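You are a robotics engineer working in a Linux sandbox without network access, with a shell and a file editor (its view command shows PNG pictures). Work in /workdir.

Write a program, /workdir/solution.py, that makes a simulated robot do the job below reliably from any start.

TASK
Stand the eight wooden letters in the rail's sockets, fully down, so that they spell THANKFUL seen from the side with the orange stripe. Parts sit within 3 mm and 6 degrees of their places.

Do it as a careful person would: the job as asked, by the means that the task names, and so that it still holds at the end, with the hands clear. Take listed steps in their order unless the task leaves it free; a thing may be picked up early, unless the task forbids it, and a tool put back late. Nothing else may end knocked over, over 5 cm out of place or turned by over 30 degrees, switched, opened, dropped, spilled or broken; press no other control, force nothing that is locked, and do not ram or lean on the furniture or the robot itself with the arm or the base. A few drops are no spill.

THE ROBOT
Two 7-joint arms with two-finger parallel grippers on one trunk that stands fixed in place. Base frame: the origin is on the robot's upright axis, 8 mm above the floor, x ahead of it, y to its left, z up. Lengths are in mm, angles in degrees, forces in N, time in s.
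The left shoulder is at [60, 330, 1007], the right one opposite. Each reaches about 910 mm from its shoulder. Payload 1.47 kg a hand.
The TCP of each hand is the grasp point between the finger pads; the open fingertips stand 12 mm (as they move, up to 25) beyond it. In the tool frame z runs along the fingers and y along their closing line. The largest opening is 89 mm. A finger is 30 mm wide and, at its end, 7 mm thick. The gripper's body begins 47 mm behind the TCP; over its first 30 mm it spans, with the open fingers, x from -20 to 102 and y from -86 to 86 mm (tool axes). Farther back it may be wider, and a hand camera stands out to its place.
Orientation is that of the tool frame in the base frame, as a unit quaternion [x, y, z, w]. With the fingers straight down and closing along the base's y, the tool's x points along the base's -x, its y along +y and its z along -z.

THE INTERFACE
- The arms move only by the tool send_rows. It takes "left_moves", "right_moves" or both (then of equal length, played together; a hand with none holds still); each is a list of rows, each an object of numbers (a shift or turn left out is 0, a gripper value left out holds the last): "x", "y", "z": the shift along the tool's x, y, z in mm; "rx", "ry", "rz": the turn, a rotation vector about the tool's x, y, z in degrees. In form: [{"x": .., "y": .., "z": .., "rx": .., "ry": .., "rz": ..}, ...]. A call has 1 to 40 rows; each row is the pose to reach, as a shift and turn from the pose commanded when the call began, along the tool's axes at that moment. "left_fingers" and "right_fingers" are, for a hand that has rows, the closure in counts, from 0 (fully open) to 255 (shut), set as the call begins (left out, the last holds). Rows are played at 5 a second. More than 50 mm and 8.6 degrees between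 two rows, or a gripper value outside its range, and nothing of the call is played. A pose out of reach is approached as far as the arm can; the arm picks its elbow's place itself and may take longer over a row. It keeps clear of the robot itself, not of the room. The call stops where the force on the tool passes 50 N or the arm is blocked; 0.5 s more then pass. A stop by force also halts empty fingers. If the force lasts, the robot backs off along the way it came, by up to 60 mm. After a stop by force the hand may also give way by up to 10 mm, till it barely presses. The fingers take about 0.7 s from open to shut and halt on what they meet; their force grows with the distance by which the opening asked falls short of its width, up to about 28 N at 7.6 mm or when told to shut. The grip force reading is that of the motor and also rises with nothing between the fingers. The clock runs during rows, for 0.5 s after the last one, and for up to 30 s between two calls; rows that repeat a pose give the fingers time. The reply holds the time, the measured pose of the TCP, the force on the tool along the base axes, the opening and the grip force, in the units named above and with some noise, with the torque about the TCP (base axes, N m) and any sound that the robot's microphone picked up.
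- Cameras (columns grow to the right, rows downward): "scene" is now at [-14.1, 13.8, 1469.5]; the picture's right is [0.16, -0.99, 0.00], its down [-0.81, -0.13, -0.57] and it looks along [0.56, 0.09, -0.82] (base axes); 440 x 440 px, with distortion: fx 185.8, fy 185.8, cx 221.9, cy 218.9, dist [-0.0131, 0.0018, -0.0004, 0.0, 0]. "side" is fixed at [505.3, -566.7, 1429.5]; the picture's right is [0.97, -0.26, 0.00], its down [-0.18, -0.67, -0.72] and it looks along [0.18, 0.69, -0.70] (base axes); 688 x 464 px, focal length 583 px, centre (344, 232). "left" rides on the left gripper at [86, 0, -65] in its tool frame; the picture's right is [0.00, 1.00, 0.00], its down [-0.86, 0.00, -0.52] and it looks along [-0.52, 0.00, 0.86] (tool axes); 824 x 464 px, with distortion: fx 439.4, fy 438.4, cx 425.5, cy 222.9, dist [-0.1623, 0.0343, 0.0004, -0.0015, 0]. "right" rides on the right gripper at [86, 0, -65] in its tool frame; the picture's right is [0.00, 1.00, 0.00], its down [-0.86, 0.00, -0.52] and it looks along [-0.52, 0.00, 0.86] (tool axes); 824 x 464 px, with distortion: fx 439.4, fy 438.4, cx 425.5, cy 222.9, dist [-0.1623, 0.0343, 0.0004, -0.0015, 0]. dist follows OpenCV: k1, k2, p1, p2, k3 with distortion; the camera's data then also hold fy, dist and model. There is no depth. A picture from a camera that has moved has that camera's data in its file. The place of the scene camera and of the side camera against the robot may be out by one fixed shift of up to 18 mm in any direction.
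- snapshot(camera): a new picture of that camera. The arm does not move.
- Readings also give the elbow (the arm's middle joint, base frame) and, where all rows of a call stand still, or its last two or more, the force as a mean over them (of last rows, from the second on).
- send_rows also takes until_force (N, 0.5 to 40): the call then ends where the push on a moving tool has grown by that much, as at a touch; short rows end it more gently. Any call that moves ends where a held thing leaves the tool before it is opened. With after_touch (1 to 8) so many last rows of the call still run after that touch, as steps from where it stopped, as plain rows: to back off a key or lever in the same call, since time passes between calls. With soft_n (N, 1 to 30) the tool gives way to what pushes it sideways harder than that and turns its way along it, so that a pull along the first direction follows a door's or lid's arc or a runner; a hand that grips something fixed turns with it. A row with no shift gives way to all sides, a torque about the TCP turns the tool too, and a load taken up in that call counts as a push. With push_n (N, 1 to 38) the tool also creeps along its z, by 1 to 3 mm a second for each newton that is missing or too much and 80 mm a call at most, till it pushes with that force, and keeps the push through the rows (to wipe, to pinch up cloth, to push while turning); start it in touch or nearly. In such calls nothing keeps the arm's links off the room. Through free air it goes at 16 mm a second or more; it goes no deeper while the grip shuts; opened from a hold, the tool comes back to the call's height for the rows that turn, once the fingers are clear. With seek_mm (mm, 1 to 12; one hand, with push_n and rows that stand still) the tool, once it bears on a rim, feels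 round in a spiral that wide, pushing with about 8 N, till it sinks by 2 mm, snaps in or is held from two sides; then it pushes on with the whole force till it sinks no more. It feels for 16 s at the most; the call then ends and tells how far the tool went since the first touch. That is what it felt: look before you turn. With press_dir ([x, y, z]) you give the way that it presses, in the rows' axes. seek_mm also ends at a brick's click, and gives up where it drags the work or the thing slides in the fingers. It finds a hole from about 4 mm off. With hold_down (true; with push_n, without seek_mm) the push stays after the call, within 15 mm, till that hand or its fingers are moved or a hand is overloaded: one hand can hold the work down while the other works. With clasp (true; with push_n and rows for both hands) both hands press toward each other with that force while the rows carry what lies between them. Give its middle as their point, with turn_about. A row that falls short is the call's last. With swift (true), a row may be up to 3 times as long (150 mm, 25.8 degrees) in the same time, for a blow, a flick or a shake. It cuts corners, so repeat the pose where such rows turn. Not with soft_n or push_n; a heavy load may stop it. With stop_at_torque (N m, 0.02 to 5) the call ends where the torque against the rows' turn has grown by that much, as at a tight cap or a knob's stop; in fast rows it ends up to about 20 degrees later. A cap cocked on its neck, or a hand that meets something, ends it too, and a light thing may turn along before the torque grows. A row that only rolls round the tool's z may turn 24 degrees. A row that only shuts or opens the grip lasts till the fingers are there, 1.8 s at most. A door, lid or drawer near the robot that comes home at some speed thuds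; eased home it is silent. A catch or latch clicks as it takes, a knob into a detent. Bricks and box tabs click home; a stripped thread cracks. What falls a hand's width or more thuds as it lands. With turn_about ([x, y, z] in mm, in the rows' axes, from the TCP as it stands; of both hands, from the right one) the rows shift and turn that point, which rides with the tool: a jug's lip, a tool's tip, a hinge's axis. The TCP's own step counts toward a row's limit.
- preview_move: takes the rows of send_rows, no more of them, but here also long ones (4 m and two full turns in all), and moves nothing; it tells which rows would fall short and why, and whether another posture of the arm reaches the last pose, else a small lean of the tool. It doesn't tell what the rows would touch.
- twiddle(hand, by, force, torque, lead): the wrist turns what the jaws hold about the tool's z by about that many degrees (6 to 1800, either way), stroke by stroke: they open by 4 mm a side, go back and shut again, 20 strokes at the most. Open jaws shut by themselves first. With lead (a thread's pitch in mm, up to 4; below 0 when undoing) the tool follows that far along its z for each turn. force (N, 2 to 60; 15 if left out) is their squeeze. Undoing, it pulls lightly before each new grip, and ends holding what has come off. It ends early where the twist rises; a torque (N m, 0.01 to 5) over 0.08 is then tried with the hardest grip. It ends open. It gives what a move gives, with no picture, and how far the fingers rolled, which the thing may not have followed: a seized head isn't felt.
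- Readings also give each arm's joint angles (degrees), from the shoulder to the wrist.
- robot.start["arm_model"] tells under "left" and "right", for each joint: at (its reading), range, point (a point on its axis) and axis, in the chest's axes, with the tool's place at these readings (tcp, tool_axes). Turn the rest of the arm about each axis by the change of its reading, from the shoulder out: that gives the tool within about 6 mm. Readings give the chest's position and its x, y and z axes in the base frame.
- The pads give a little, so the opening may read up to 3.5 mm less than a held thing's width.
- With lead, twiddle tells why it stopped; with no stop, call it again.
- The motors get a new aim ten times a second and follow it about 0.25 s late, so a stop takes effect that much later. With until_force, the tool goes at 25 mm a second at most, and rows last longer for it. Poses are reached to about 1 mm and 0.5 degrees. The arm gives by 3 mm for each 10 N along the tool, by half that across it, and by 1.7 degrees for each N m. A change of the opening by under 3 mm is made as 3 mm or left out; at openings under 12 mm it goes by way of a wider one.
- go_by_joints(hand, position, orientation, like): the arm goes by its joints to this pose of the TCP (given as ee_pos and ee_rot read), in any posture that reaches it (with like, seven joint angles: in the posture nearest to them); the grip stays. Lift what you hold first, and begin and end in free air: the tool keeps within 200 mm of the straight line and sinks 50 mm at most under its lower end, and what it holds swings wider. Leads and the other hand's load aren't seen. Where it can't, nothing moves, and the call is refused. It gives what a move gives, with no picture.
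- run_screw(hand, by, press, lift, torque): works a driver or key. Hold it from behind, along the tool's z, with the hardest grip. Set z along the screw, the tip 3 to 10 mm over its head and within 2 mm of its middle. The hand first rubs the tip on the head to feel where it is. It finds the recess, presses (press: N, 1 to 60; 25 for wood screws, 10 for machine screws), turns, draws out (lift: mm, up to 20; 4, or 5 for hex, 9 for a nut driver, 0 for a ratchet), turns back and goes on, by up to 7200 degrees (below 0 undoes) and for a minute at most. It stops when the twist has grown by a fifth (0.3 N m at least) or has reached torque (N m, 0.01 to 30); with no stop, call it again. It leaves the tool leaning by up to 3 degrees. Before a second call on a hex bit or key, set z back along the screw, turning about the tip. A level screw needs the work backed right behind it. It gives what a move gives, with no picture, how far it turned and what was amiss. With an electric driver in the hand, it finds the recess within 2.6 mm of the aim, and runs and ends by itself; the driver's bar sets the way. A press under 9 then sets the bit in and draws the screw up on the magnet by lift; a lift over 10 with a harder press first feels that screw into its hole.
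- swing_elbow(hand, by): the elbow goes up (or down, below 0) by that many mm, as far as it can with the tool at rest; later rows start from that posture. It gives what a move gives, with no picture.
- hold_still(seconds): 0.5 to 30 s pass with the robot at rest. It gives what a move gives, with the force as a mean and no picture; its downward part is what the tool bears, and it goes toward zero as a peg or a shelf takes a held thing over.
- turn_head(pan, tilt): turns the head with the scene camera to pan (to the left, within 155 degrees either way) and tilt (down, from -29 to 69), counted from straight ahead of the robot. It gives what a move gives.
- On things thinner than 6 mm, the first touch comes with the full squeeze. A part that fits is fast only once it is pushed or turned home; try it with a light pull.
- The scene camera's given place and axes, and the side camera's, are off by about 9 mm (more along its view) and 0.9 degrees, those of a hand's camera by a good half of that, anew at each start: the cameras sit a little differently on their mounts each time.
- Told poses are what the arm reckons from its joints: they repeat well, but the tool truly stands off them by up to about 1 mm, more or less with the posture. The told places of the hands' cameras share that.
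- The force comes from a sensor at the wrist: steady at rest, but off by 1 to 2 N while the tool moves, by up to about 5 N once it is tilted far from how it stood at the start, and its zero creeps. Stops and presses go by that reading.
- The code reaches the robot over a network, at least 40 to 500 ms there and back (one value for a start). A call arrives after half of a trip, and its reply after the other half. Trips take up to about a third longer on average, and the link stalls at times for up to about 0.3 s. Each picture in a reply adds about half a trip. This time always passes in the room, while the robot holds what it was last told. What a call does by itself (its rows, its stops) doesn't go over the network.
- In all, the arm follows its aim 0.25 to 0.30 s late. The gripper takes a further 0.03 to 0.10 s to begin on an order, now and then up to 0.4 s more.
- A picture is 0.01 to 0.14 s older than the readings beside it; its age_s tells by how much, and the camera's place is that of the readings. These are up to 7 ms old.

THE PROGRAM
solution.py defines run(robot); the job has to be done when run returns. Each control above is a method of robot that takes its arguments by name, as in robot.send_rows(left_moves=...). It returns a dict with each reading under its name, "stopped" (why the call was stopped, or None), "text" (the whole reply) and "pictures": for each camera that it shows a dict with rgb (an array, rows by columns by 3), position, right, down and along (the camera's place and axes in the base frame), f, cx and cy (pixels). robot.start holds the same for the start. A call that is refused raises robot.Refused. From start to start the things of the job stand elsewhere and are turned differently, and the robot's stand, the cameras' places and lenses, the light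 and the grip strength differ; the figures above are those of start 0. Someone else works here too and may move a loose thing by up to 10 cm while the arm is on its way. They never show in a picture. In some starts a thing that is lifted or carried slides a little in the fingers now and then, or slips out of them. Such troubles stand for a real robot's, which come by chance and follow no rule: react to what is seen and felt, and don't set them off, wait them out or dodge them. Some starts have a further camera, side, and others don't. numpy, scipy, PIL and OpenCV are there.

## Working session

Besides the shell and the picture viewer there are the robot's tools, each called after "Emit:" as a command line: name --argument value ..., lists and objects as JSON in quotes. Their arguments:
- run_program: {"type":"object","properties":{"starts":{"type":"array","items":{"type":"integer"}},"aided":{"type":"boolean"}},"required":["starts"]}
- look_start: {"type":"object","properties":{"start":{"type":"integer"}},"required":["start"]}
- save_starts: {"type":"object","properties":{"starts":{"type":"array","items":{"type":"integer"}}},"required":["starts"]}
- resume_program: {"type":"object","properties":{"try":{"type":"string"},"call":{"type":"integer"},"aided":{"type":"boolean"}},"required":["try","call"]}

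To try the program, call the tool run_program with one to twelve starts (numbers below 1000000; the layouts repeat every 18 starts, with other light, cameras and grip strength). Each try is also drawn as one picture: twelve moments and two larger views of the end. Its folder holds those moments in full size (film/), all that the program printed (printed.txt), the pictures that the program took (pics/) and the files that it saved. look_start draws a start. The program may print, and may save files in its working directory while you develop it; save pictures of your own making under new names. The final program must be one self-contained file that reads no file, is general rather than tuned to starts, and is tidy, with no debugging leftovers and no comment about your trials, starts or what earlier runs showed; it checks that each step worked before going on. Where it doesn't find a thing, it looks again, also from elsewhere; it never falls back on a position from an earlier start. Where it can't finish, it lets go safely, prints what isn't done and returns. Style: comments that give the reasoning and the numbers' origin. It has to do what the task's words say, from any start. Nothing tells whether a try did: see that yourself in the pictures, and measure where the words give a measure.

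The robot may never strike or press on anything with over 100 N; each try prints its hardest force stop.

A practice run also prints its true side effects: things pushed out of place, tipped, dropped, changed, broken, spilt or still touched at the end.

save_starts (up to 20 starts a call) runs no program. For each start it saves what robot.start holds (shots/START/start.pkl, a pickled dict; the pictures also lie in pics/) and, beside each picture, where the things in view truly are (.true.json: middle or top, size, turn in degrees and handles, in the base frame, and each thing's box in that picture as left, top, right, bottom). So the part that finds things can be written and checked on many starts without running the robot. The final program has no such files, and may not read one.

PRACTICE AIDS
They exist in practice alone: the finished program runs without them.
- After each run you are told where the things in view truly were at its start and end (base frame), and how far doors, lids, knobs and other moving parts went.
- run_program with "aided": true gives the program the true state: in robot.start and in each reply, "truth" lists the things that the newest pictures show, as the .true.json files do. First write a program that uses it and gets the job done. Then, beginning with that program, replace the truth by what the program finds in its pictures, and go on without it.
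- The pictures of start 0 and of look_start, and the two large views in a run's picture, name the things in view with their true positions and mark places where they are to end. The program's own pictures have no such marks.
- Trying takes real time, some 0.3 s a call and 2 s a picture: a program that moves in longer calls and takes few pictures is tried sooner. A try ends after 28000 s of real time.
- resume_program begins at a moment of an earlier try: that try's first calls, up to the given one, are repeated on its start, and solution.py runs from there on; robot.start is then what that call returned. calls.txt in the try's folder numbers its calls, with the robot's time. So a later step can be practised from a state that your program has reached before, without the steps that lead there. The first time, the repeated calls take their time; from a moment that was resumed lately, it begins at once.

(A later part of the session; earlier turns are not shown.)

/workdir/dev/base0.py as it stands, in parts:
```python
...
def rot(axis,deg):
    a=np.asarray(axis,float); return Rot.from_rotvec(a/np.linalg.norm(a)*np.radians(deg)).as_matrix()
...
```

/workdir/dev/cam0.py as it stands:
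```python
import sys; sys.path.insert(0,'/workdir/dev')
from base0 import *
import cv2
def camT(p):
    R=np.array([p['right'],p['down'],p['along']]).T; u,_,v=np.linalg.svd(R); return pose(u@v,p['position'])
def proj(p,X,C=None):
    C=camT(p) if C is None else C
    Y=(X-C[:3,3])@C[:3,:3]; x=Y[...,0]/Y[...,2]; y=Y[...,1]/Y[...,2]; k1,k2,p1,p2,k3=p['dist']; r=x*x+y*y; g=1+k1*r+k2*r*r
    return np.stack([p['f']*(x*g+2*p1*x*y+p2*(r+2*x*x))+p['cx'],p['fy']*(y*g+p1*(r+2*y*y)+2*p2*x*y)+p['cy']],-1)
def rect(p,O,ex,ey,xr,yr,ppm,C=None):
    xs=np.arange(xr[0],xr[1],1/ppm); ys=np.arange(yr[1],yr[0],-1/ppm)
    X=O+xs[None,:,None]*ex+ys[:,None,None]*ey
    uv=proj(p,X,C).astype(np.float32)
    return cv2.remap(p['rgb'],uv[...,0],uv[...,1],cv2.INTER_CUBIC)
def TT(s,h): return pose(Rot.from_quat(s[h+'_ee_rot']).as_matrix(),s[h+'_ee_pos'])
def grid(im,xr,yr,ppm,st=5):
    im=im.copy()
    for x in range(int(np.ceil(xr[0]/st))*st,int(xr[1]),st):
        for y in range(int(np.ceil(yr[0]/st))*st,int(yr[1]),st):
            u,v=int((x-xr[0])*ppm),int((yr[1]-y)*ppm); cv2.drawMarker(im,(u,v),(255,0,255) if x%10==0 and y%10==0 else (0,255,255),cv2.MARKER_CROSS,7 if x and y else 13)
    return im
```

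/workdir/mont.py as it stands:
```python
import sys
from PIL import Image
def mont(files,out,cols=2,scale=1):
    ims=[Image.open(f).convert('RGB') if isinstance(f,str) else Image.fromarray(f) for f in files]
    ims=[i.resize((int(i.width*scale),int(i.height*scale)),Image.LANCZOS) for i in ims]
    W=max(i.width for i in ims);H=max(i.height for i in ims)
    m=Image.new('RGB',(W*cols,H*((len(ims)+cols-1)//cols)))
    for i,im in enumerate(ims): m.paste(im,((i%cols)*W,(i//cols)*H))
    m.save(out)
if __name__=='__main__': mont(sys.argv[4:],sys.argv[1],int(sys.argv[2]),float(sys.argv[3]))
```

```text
move left err [-0.4  0.2  0.8] [-0.17  0.02 -0.14] None [-7.5, 0.3, 13.1, 134.4, -35.5, 16.4, 49.2] [-0.2, 0.0, -0.1] 12.9 []
move left err [ 0.1  0.7 -0.7] [0.26 0.13 0.15] None [9.0, 28.1, 14.5, 94.7, -37.5, 58.8, 98.6] [0.0, 0.3, 0.0] 15.8 []
move left err [ 0.5 -0.7  1.2] [0.13 0.27 0.06] None [-47.8, 36.4, 60.4, 124.6, -48.4, 3.4, 2.2] [-0.1, -0.1, -0.2] 19.3 []
move left err [-0.4  0.3 -0.7] [ 0.16 -0.25 -0.04] None [31.5, 19.2, 8.1, 154.1, 44.9, -58.5, -7.7] [-0.1, -0.1, 0.0] 22.0 []
move left err [ 0.3  0.2 -0.9] [-0.36  0.15  0.05] None [68.4, -39.6, -58.9, 119.0, 139.9, -66.0, -158.7] [-0.1, -0.1, -0.6] 25.5 []
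move right err [-0.  -0.9  0.4] [-0.23  0.06  0.07] None [26.9, 19.0, -13.3, 112.9, 7.6, 15.6, -2.9] [-0.3, 0.1, -0.3] 29.2 []
move right err [-0.5  0.2 -0.5] [-0.04 -0.15 -0.3 ] None [49.7, 44.9, -32.9, 76.6, 1.5, 50.7, 59.6] [-0.7, 0.2, -0.3] 31.4 []
move right err [ 0.1  0.6 -0.7] [-0.5   0.3   0.08] None [-19.1, 39.0, 47.1, 104.2, 15.0, 19.4, -66.1] [0.4, -0.1, 0.2] 35.8 []
move right err [ 0.6 -1.2  0.6] [ 0.18 -0.34 -0.04] None [-34.7, 49.5, 69.5, 142.4, 25.8, -58.7, -55.1] [-0.9, 0.6, -0.4] 38.2 []
move right err [0.6 0.8 0.2] [ 0.4   0.28 -0.28] None [-101.3, 52.5, 123.0, 121.3, 127.4, -75.7, -146.4] [-0.2, 0.3, -0.5] 41.4 []

start 7: the program ran to its end; ended at 38 s after 23 calls; force stops 0; side effects: none; picture: runs/005_start7/film.png
truly, at the start (base frame, mm): letter rail middle [726.0, -43.0, 759.0], turned -86.0 degrees; wooden letter middle [636.0, -217.0, 778.0], turned 125.0 degrees; wooden letter middle [603.0, 37.0, 754.0], turned -83.0 degrees; wooden letter middle [655.0, -369.0, 778.0], turned -8.0 degrees; wooden letter middle [616.0, 132.0, 778.0], turned -109.0 degrees; wooden letter middle [568.0, 184.0, 778.0], turned 9.0 degrees; wooden letter middle [602.0, -345.0, 778.0], turned -113.0 degrees; wooden letter middle [639.0, -21.0, 778.0], turned -115.0 degrees; wooden letter middle [621.0, -99.0, 754.0], turned -125.0 degrees; small wooden pumpkin middle [641.0, -446.0, 760.0], turned -123.0 degrees
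truly, at the end (base frame, mm): letter rail middle [726.0, -43.0, 759.0], turned -86.0 degrees; wooden letter middle [636.0, -217.0, 778.0], turned 125.0 degrees; wooden letter middle [603.0, 37.0, 754.0], turned -83.0 degrees; wooden letter middle [655.0, -369.0, 778.0], turned -8.0 degrees; wooden letter middle [616.0, 132.0, 778.0], turned -109.0 degrees; wooden letter middle [568.0, 184.0, 778.0], turned 9.0 degrees; wooden letter middle [602.0, -345.0, 778.0], turned -113.0 degrees; wooden letter middle [639.0, -21.0, 778.0], turned -115.0 degrees; wooden letter middle [621.0, -99.0, 754.0], turned -125.0 degrees; small wooden pumpkin middle [641.0, -446.0, 760.0], turned -123.0 degrees; wooden leaf middle [604.0, 663.0, 772.0], turned 32.0 degrees; rinse jar middle [491.0, 768.0, 813.0], turned 2.0 degrees; wooden leaf middle [670.0, 651.0, 772.0], turned 112.0 degrees; large wooden pumpkin middle [741.0, -452.0, 765.0], turned -33.0 degrees; concrete plinth middle [727.0, -593.0, 828.0], turned -88.0 degrees
[9.8, -37.4, -1.9, 151.4, -13.6, 26.8, 17.6] 4.0
[9.4, -37.5, -1.3, 151.5, -13.4, 27.0, 17.8] 8.1
move right err [-0.7 -0.9 -0.5] [ 0.38  0.39 -0.17] None [7.1, -43.0, -25.5, 146.1, -14.2, 54.5, -9.1] [-0.5, 0.0, -0.3] 10.3 []
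move left err [ 0.6  0.2 -0.1] [ 0.1  -0.09 -0.28] None [-1.3, 5.6, 17.3, 127.8, -39.1, 19.6, 53.9] [0.2, -0.2, 0.3] 12.2 []
move left err [-0.3 -0.2 -1. ] [ 0.13  0.07 -0.  ] None [18.8, 34.0, 15.0, 85.6, -37.9, 62.4, 98.4] [-0.1, -0.3, -0.5] 14.6 []
move left err [0.  0.4 1.2] [-0.13  0.29  0.05] None [-33.2, 39.3, 57.2, 118.2, -48.0, 5.8, 2.5] [0.1, -0.2, 0.5] 18.3 []
move left err [-0.3 -0.3  0.2] [0.19 0.05 0.13] None [58.7, 22.2, -11.1, 148.4, 45.5, -52.0, -4.8] [0.0, -0.7, -0.5] 21.1 []
move left err [ 0.1  0.3 -0.9] [-0.34  0.04 -0.06] None [73.3, -45.3, -58.5, 120.0, 134.0, -70.2, -152.7] [-0.2, -0.3, -0.3] 24.3 []
move right err [ 0.5 -1.4 -1.4] [-0.44 -0.1  -0.08] None [23.5, 7.3, -18.4, 129.2, 4.0, 11.0, -1.7] [-0.3, -0.6, 0.4] 26.6 []
move right err [0.2 0.4 0.2] [0.01 0.   0.4 ] None [48.3, 30.1, -34.0, 99.7, -8.0, 42.3, 66.6] [0.2, -0.2, 0.1] 28.9 []
move right err [-0.1 -1.   0.9] [ 0.01 -0.02 -0.17] None [-43.3, 31.6, 60.8, 121.5, 19.9, 14.6, -70.8] [0.1, -0.5, 0.9] 32.5 []
move right err [-0.5  0.3  0.3] [ 0.22 -0.18 -0.05] None [-51.8, 52.9, 76.9, 156.4, 25.1, -68.5, -56.5] [0.2, -0.3, 0.0] 34.9 []
move right err [ 0.5  0.  -0.9] [0.23 0.04 0.04] None [-99.1, 55.1, 123.3, 121.8, 125.0, -78.2, -143.8] [0.2, -0.3, 0.1] 37.6 []

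start 8: the program ran to its end; ended at 39 s after 23 calls; force stops 0; side effects: none; picture: runs/005_start8/film.png
truly, at the start (base frame, mm): letter rail middle [720.0, -78.0, 750.0], turned -100.0 degrees; wooden letter middle [529.0, -291.0, 769.0], turned -165.0 degrees; wooden letter middle [610.0, 20.0, 745.0], turned -107.0 degrees; wooden letter middle [615.0, -271.0, 769.0], turned -167.0 degrees; wooden letter middle [614.0, 130.0, 769.0], turned -71.0 degrees; wooden letter middle [640.0, -55.0, 769.0], turned 2.0 degrees; wooden letter middle [492.0, -351.0, 769.0], turned -74.0 degrees; wooden letter middle [675.0, 179.0, 769.0], turned 117.0 degrees; wooden letter middle [581.0, -200.0, 745.0], turned -116.0 degrees; small wooden pumpkin middle [539.0, -458.0, 751.0], turned -135.0 degrees; large wooden pumpkin middle [636.0, -485.0, 756.0], turned -45.0 degrees; thread spool middle [744.0, -385.0, 761.0], turned -10.0 degrees; thread spool middle [795.0, -386.0, 761.0], turned -10.0 degrees; concrete plinth middle [593.0, -620.0, 823.0], turned -100.0 degrees; thread spool middle [831.0, 129.0, 761.0], turned -10.0 degrees; leaflet middle [869.0, -133.0, 865.0], turned -99.0 degrees
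truly, at the end (base frame, mm): letter rail middle [720.0, -78.0, 750.0], turned -100.0 degrees; wooden letter middle [529.0, -291.0, 769.0], turned -165.0 degrees; wooden letter middle [610.0, 20.0, 745.0], turned -107.0 degrees; wooden letter middle [615.0, -271.0, 769.0], turned -167.0 degrees; wooden letter middle [614.0, 130.0, 769.0], turned -71.0 degrees; wooden letter middle [640.0, -55.0, 769.0], turned 2.0 degrees; wooden letter middle [492.0, -351.0, 769.0], turned -74.0 degrees; wooden letter middle [675.0, 179.0, 769.0], turned 117.0 degrees; wooden letter middle [581.0, -200.0, 745.0], turned -116.0 degrees; small wooden pumpkin middle [539.0, -458.0, 751.0], turned -135.0 degrees; large wooden pumpkin middle [636.0, -485.0, 756.0], turned -45.0 degrees; concrete plinth middle [593.0, -620.0, 823.0], turned -100.0 degrees; leaf topper middle [493.0, -731.0, 739.0], turned -70.0 degrees; thread spool middle [744.0, -385.0, 761.0], turned -10.0 degrees
[10.1, -37.6, -2.3, 151.7, -14.0, 26.7, 18.3] 4.1
[10.3, -37.6, -2.3, 151.6, -14.9, 26.9, 19.0] 8.2
move right err [ 0.5 -0.7  0. ] [ 0.29 -0.42 -0.3 ] None [7.4, -42.2, -25.4, 145.3, -14.1, 55.3, -9.0] [0.2, -0.1, 0.8] 10.6 []
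move left err [0.5 0.3 0.9] [0.19 0.1  0.11] None [12.4, 13.2, 2.5, 120.1, -13.8, 14.0, 17.1] [-0.2, -0.9, 0.7] 12.7 []
move left err [-0.3  0.9 -1.3] [ 0.23  0.14 -0.15] None [37.5, 36.1, -10.9, 83.8, -21.1, 51.4, 76.4] [0.4, -0.1, 0.0] 14.9 []
move left err [ 0.  -0.1  1.1] [-0.26  0.12 -0.03] None [-32.3, 45.5, 61.2, 111.4, -19.5, 15.4, -37.7] [-0.5, 0.0, -0.2] 18.7 []
move left err [-0.1  0.4 -1. ] [ 0.07 -0.05  0.2 ] None [-6.2, 26.7, 39.2, 149.3, 19.4, -57.0, -21.5] [-0.6, -0.7, 0.1] 21.2 []
move left err [-0.8 -0.5 -0.7] [-0.6  -0.08  0.13] None [28.2, -52.3, -39.8, 144.2, -32.4, 62.0, 6.2] [0.0, -0.7, -0.1] 24.4 []
move right err [ 0.6  0.3 -0.1] [ 0.07 -0.12  0.43] None [3.6, -3.2, 0.5, 139.1, -32.1, 14.2, 43.7] [1.0, -0.3, 1.6] 26.7 []
move right err [-0.2 -0.3  1.1] [ 0.17  0.31 -0.05] None [15.0, 22.1, 6.4, 103.1, -34.3, 53.4, 96.2] [0.2, -0.1, -0.3] 29.0 []
move right err [ 0.2  0.4 -0.2] [-0.25  0.11 -0.2 ] None [-54.0, 34.3, 64.9, 130.7, -42.1, 1.9, -5.8] [0.1, 0.3, 2.8] 32.6 []
move right err [ 0.  -1.2  0.3] [ 0.14 -0.31  0.22] None [6.1, 19.0, 32.1, 159.9, 41.3, -65.1, -11.1] [1.2, 0.2, 3.7] 35.2 []
move right err [0.8 1.5 0.8] [ 0.02  0.04 -0.11] None [-21.4, -38.1, -1.6, 145.8, 8.3, 54.0, -26.8] [0.5, -0.2, 1.0] 38.6 []

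start 9: the program ran to its end; ended at 42 s after 23 calls; force stops 0; side effects: none; picture: runs/005_start9/film.png
truly, at the start (base frame, mm): letter rail middle [677.0, -247.0, 739.0], turned 79.0 degrees; wooden letter middle [487.0, -251.0, 756.0], turned 103.0 degrees; wooden letter middle [551.0, -89.0, 734.0], turned -99.0 degrees; wooden letter middle [552.0, -420.0, 756.0], turned 72.0 degrees; wooden letter middle [597.0, -26.0, 756.0], turned -107.0 degrees; wooden letter middle [624.0, -131.0, 756.0], turned 158.0 degrees; wooden letter middle [550.0, -334.0, 756.0], turned -84.0 degrees; wooden letter middle [681.0, 63.0, 756.0], turned -170.0 degrees; wooden letter middle [596.0, -177.0, 734.0], turned -95.0 degrees; small wooden pumpkin middle [507.0, -559.0, 740.0], turned -135.0 degrees; large wooden pumpkin middle [604.0, -587.0, 746.0], turned -45.0 degrees
truly, at the end (base frame, mm): letter rail middle [677.0, -247.0, 739.0], turned 79.0 degrees; wooden letter middle [487.0, -251.0, 756.0], turned 103.0 degrees; wooden letter middle [551.0, -89.0, 734.0], turned -99.0 degrees; wooden letter middle [552.0, -420.0, 756.0], turned 72.0 degrees; wooden letter middle [597.0, -26.0, 756.0], turned -107.0 degrees; wooden letter middle [624.0, -131.0, 756.0], turned 158.0 degrees; wooden letter middle [550.0, -334.0, 756.0], turned -84.0 degrees; wooden letter middle [681.0, 63.0, 756.0], turned -170.0 degrees; wooden letter middle [596.0, -177.0, 734.0], turned -95.0 degrees; small wooden pumpkin middle [507.0, -559.0, 740.0], turned -135.0 degrees; large wooden pumpkin middle [604.0, -587.0, 746.0], turned -45.0 degrees; rinse jar middle [622.0, 659.0, 793.0], turned -10.0 degrees; thread spool middle [713.0, -488.0, 750.0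], turned -10.0 degrees; wooden leaf middle [710.0, 532.0, 752.0], turned 20.0 degrees; concrete plinth middle [560.0, -721.0, 809.0], turned -100.0 degrees
[10.1, -37.5, -2.1, 151.5, -14.6, 26.9, 18.9] 4.0
[10.7, -37.5, -2.9, 151.6, -15.1, 26.7, 19.0] 8.0
move right err [-0.8  0.5  1.2] [-0.32 -0.08 -0.17] None [7.3, -42.8, -24.8, 145.6, -14.7, 55.4, -8.1] [0.3, 0.2, -0.1] 10.5 []
move left err [ 0.5 -1.2  0.2] [0.13 0.03 0.06] None [13.4, 20.6, 20.4, 108.3, -42.8, 26.6, 54.2] [0.7, -0.1, 0.5] 13.0 []
move left err [-1.7  1.4  1.2] [ 0.02 -0.15  0.23] None [40.1, 53.1, 11.0, 54.2, -38.2, 72.3, 92.0] [-0.5, 0.0, 0.1] 16.1 []
move left err [ 0.7  0.  -0. ] [-0.02  0.54 -0.1 ] None [-8.6, 52.5, 55.6, 97.4, -47.8, 15.9, -2.8] [1.2, 0.4, 0.4] 20.0 []
move left err [ 0.1  0.1 -0.8] [ 0.14 -0.37  0.29] None [97.1, 38.0, -47.2, 136.7, 25.4, -34.7, 20.0] [0.5, 0.4, 1.1] 23.4 []
move left err [-0.3 -1.1 -1.7] [-0.11  0.04 -0.02] None [-45.1, -40.1, 17.4, 145.3, 25.0, 57.9, -40.5] [0.3, 0.1, -0.3] 29.5 []
move right err [-0.3  0.1  0.3] [-0.07 -0.32  0.22] None [11.6, -11.0, -28.2, 148.0, -10.1, 9.4, 3.1] [0.1, 0.3, 0.4] 31.3 []
move right err [0.3 0.1 0. ] [-0.04  0.11  0.22] None [5.1, 8.5, -3.0, 123.5, -33.9, 39.4, 83.4] [0.4, 0.3, -0.3] 33.6 []
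move right err [-1.   0.1 -0.6] [ 0.26  0.17 -0.23] None [-11.5, 1.8, 5.6, 136.5, 71.5, 32.8, -110.0] [-0.1, -0.2, 0.4] 37.4 []
move right err [0.  0.1 0.7] [ 0.06 -0.15  0.24] None [-20.7, -23.2, 18.8, 165.9, 167.8, 26.6, -163.5] [0.3, 0.5, 0.2] 39.9 []
move right err [0.2 0.4 0.4] [-0.09  0.04 -0.13] None [68.3, -39.2, -58.6, 119.0, 139.8, -66.1, -158.6] [0.0, -0.1, 0.4] 42.4 []

start 10: the program ran to its end; ended at 42 s after 23 calls; force stops 0; side effects: none; picture: runs/005_start10/film.png
truly, at the start (base frame, mm): letter rail middle [681.0, -37.0, 743.0], turned -83.0 degrees; wooden letter middle [676.0, -276.0, 761.0], turned 69.0 degrees; wooden letter middle [570.0, 120.0, 738.0], turned -68.0 degrees; wooden letter middle [600.0, -126.0, 761.0], turned -40.0 degrees; wooden letter middle [512.0, 222.0, 761.0], turned -162.0 degrees; wooden letter middle [587.0, -199.0, 761.0], turned 151.0 degrees; wooden letter middle [761.0, -268.0, 761.0], turned 21.0 degrees; wooden letter middle [617.0, 251.0, 761.0], turned 157.0 degrees; wooden letter middle [577.0, -68.0, 738.0], turned -82.0 degrees; thread spool middle [765.0, 247.0, 755.0], turned 6.0 degrees
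truly, at the end (base frame, mm): letter rail middle [681.0, -37.0, 743.0], turned -83.0 degrees; wooden letter middle [676.0, -276.0, 761.0], turned 69.0 degrees; wooden letter middle [570.0, 120.0, 738.0], turned -68.0 degrees; wooden letter middle [600.0, -126.0, 761.0], turned -40.0 degrees; wooden letter middle [512.0, 222.0, 761.0], turned -162.0 degrees; wooden letter middle [587.0, -199.0, 761.0], turned 151.0 degrees; wooden letter middle [761.0, -268.0, 761.0], turned 21.0 degrees; wooden letter middle [617.0, 251.0, 761.0], turned 157.0 degrees; wooden letter middle [577.0, -68.0, 738.0], turned -82.0 degrees; small wooden pumpkin middle [642.0, -398.0, 746.0], turned -119.0 degrees; wooden leaf middle [532.0, 707.0, 757.0], turned -144.0 degrees; wooden leaf middle [599.0, 699.0, 757.0], turned 116.0 degrees; rinse jar middle [413.0, 804.0, 798.0], turned 6.0 degrees; large wooden pumpkin middle [743.0, -397.0, 750.0], turned -29.0 degrees
[9.5, -37.5, -1.6, 151.4, -13.1, 27.0, 17.5] 4.1
[10.4, -37.7, -2.4, 151.6, -14.6, 27.0, 18.7] 7.4
move right err [-0.2 -0.1 -0.3] [ 0.36 -0.19 -0.05] None [7.1, -42.4, -25.2, 145.5, -13.9, 55.2, -8.9] [0.4, 0.8, -0.3] 10.3 []
move left err [ 0.4 -1.  -0.5] [0.19 0.07 0.  ] None [-8.6, -4.2, 27.1, 138.1, -38.6, 19.6, 59.7] [-0.3, -0.2, 0.0] 12.3 []
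move left err [-0.2  0.8  0.3] [-0.08  0.   -0.15] None [8.5, 28.1, 29.1, 96.8, -43.4, 64.2, 108.4] [0.0, -0.3, 0.1] 15.1 []
move left err [ 0.  -0.4  0.5] [ 0.01 -0.18  0.03] None [-34.0, 30.0, 55.6, 126.7, -60.2, 0.1, 22.1] [-0.5, -1.4, -0.3] 19.0 []
move left err [ 0.6  0.6 -0.3] [-0.22  0.17 -0.19] None [75.4, 21.3, -17.4, 152.4, 58.0, -53.0, -2.9] [-0.1, -0.7, -0.2] 22.2 []
move left err [-1.1 -1.   0. ] [-0.27  0.04  0.19] None [76.7, -50.0, -57.3, 121.0, 129.7, -74.0, -148.4] [-0.4, -0.1, 1.0] 25.5 []
move right err [ 0.4 -0.3  0.4] [ 0.03 -0.04  0.19] None [26.0, 1.4, -20.2, 136.0, 5.7, 9.8, -6.2] [-0.2, -0.2, 0.2] 28.0 []
move right err [-0.3  0.4 -0.9] [-0.03  0.32 -0.21] None [44.5, 21.1, -26.1, 109.7, -19.7, 39.5, 72.7] [-0.1, 0.5, -0.4] 30.7 []
move right err [0.5 0.4 1.3] [-0.12  0.18 -0.14] None [-52.8, 29.8, 70.2, 129.0, 22.1, 13.7, -74.6] [-0.2, 0.4, 0.2] 34.6 []
move right err [ 0.3 -0.   0.3] [ 0.22 -0.12  0.1 ] None [-58.5, 56.6, 81.0, 163.6, 23.3, -70.3, -60.6] [0.4, 0.3, 0.1] 37.4 []
move right err [-2.   0.3 -0.4] [0.09 0.15 0.13] None [27.8, -52.7, -39.3, 144.7, -32.9, 61.9, 6.9] [-0.2, -0.1, 0.2] 42.0 []

start 11: the program ran to its end; ended at 37 s after 23 calls; force stops 0; side effects: none; picture: runs/005_start11/film.png
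truly, at the start (base frame, mm): letter rail middle [767.0, -86.0, 749.0], turned -97.0 degrees; wooden letter middle [623.0, -318.0, 767.0], turned -51.0 degrees; wooden letter middle [658.0, -3.0, 744.0], turned -92.0 degrees; wooden letter middle [693.0, -291.0, 767.0], turned -90.0 degrees; wooden letter middle [680.0, 66.0, 767.0], turned 136.0 degrees; wooden letter middle [655.0, -59.0, 767.0], turned -95.0 degrees; wooden letter middle [647.0, -203.0, 767.0], turned -135.0 degrees; wooden letter middle [595.0, 19.0, 767.0], turned 99.0 degrees; wooden letter middle [643.0, -138.0, 744.0], turned -92.0 degrees
truly, at the end (base frame, mm): letter rail middle [767.0, -86.0, 749.0], turned -97.0 degrees; wooden letter middle [623.0, -318.0, 767.0], turned -51.0 degrees; wooden letter middle [658.0, -3.0, 744.0], turned -92.0 degrees; wooden letter middle [693.0, -291.0, 767.0], turned -90.0 degrees; wooden letter middle [680.0, 66.0, 767.0], turned 136.0 degrees; wooden letter middle [655.0, -59.0, 767.0], turned -95.0 degrees; wooden letter middle [647.0, -203.0, 767.0], turned -135.0 degrees; wooden letter middle [595.0, 19.0, 767.0], turned 99.0 degrees; wooden letter middle [643.0, -138.0, 744.0], turned -92.0 degrees; small wooden pumpkin middle [655.0, -478.0, 751.0], turned -125.0 degrees; rinse jar middle [558.0, 742.0, 803.0], turned 0.0 degrees; wooden leaf middle [666.0, 632.0, 762.0], turned -150.0 degrees; large wooden pumpkin middle [755.0, -488.0, 759.0], turned -35.0 degrees; hammer middle [370.0, 782.0, 770.0], turned -62.0 degrees
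[10.1, -37.7, -2.3, 151.7, -14.1, 26.7, 18.3] 4.1
[10.5, -37.5, -2.5, 151.5, -14.9, 27.0, 18.9] 7.8
move right err [ 0.8 -0.5 -0.1] [ 0.27 -0.08 -0.19] None [7.3, -42.5, -25.4, 145.6, -14.2, 55.0, -8.8] [0.3, 0.0, 0.1] 9.6 []
move left err [ 0.4  0.3 -2.1] [ 0.13 -0.06  0.09] None [10.4, 19.8, 5.3, 110.8, -20.5, 17.9, 25.6] [-0.6, -0.1, -0.3] 11.7 []
move left err [-0.3  0.3  0.5] [ 0.36 -0.09 -0.05] None [33.7, 46.4, -7.7, 65.8, -20.2, 59.8, 76.0] [0.4, 0.0, 0.0] 13.8 []
move left err [0.3 0.5 0.8] [0.14 0.14 0.09] None [-24.8, 49.1, 56.2, 101.2, -22.9, 17.4, -32.8] [0.0, 0.3, 0.0] 17.2 []
move left err [-0.4  0.4 -0.1] [-0.22 -0.12 -0.1 ] None [12.6, 26.7, 21.1, 140.9, 21.9, -51.4, -15.5] [0.0, 0.3, 0.0] 19.5 []
move left err [-1.7 -1.2 -1.7] [-0.32 -0.08 -0.17] None [5.5, -42.5, -23.8, 146.2, -12.7, 54.7, -9.6] [-0.2, -0.1, -0.2] 22.3 []
move right err [-0.3 -2.2  0.8] [-0.15  0.18 -0.11] None [14.9, 6.2, -12.8, 129.3, -18.6, 12.6, 26.5] [0.1, -0.2, 0.1] 25.3 []
move right err [ 0.7  0.3 -0.5] [-0.03 -0.31 -0.03] None [30.6, 30.9, -16.4, 92.3, -19.3, 50.4, 80.5] [-0.2, 0.3, 0.2] 27.3 []
move right err [ 0.9  0.8 -0.7] [-0.23  0.07 -0.11] None [-47.4, 38.5, 61.2, 121.2, -19.0, 7.4, -31.7] [0.4, -0.5, 0.1] 31.4 []
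move right err [-0.9  0.6  0.6] [ 0.07 -0.09  0.23] None [-13.7, 24.5, 41.3, 153.9, 30.1, -62.4, -19.5] [0.9, 0.0, -0.1] 33.6 []
move right err [0.5 0.7 0.7] [-0.21  0.15 -0.15] None [7.2, -42.6, -24.8, 145.7, -14.6, 54.9, -8.1] [0.1, -0.2, -0.1] 36.7 []
```

```bash
cd /workdir; python3 - <<'E'
import sys; sys.path.insert(0,'/workdir/dev')
from cam0 import *
from mont import mont
S=pickle.load(open('runs/002_start0/shots.pkl','rb'))
k=381/400; R=rot([0,0,1],-76)
L=[]
for i in (2,5):
    im=rect(S[i]['pictures']['left'],np.array([782,63,727+28*k]),R[:,0]*k,R[:,1]*k,(-215,215),(-50,45),3.5)
    L.append(grid(im,(-215,215),(-50,45),3.5,10))
mont(L,'v/a.png',1,1)
L=[]
for n in (18,2,9,11):
    S=pickle.load(open(f'runs/005_start{n}/shots.pkl','rb'))
    L+=[S[i]['pictures'][S[i]['cam']]['rgb'] for i in (1,4,9)]
mont(L,'v/b.png',3,.55)
E
```

```text
(no output)
```

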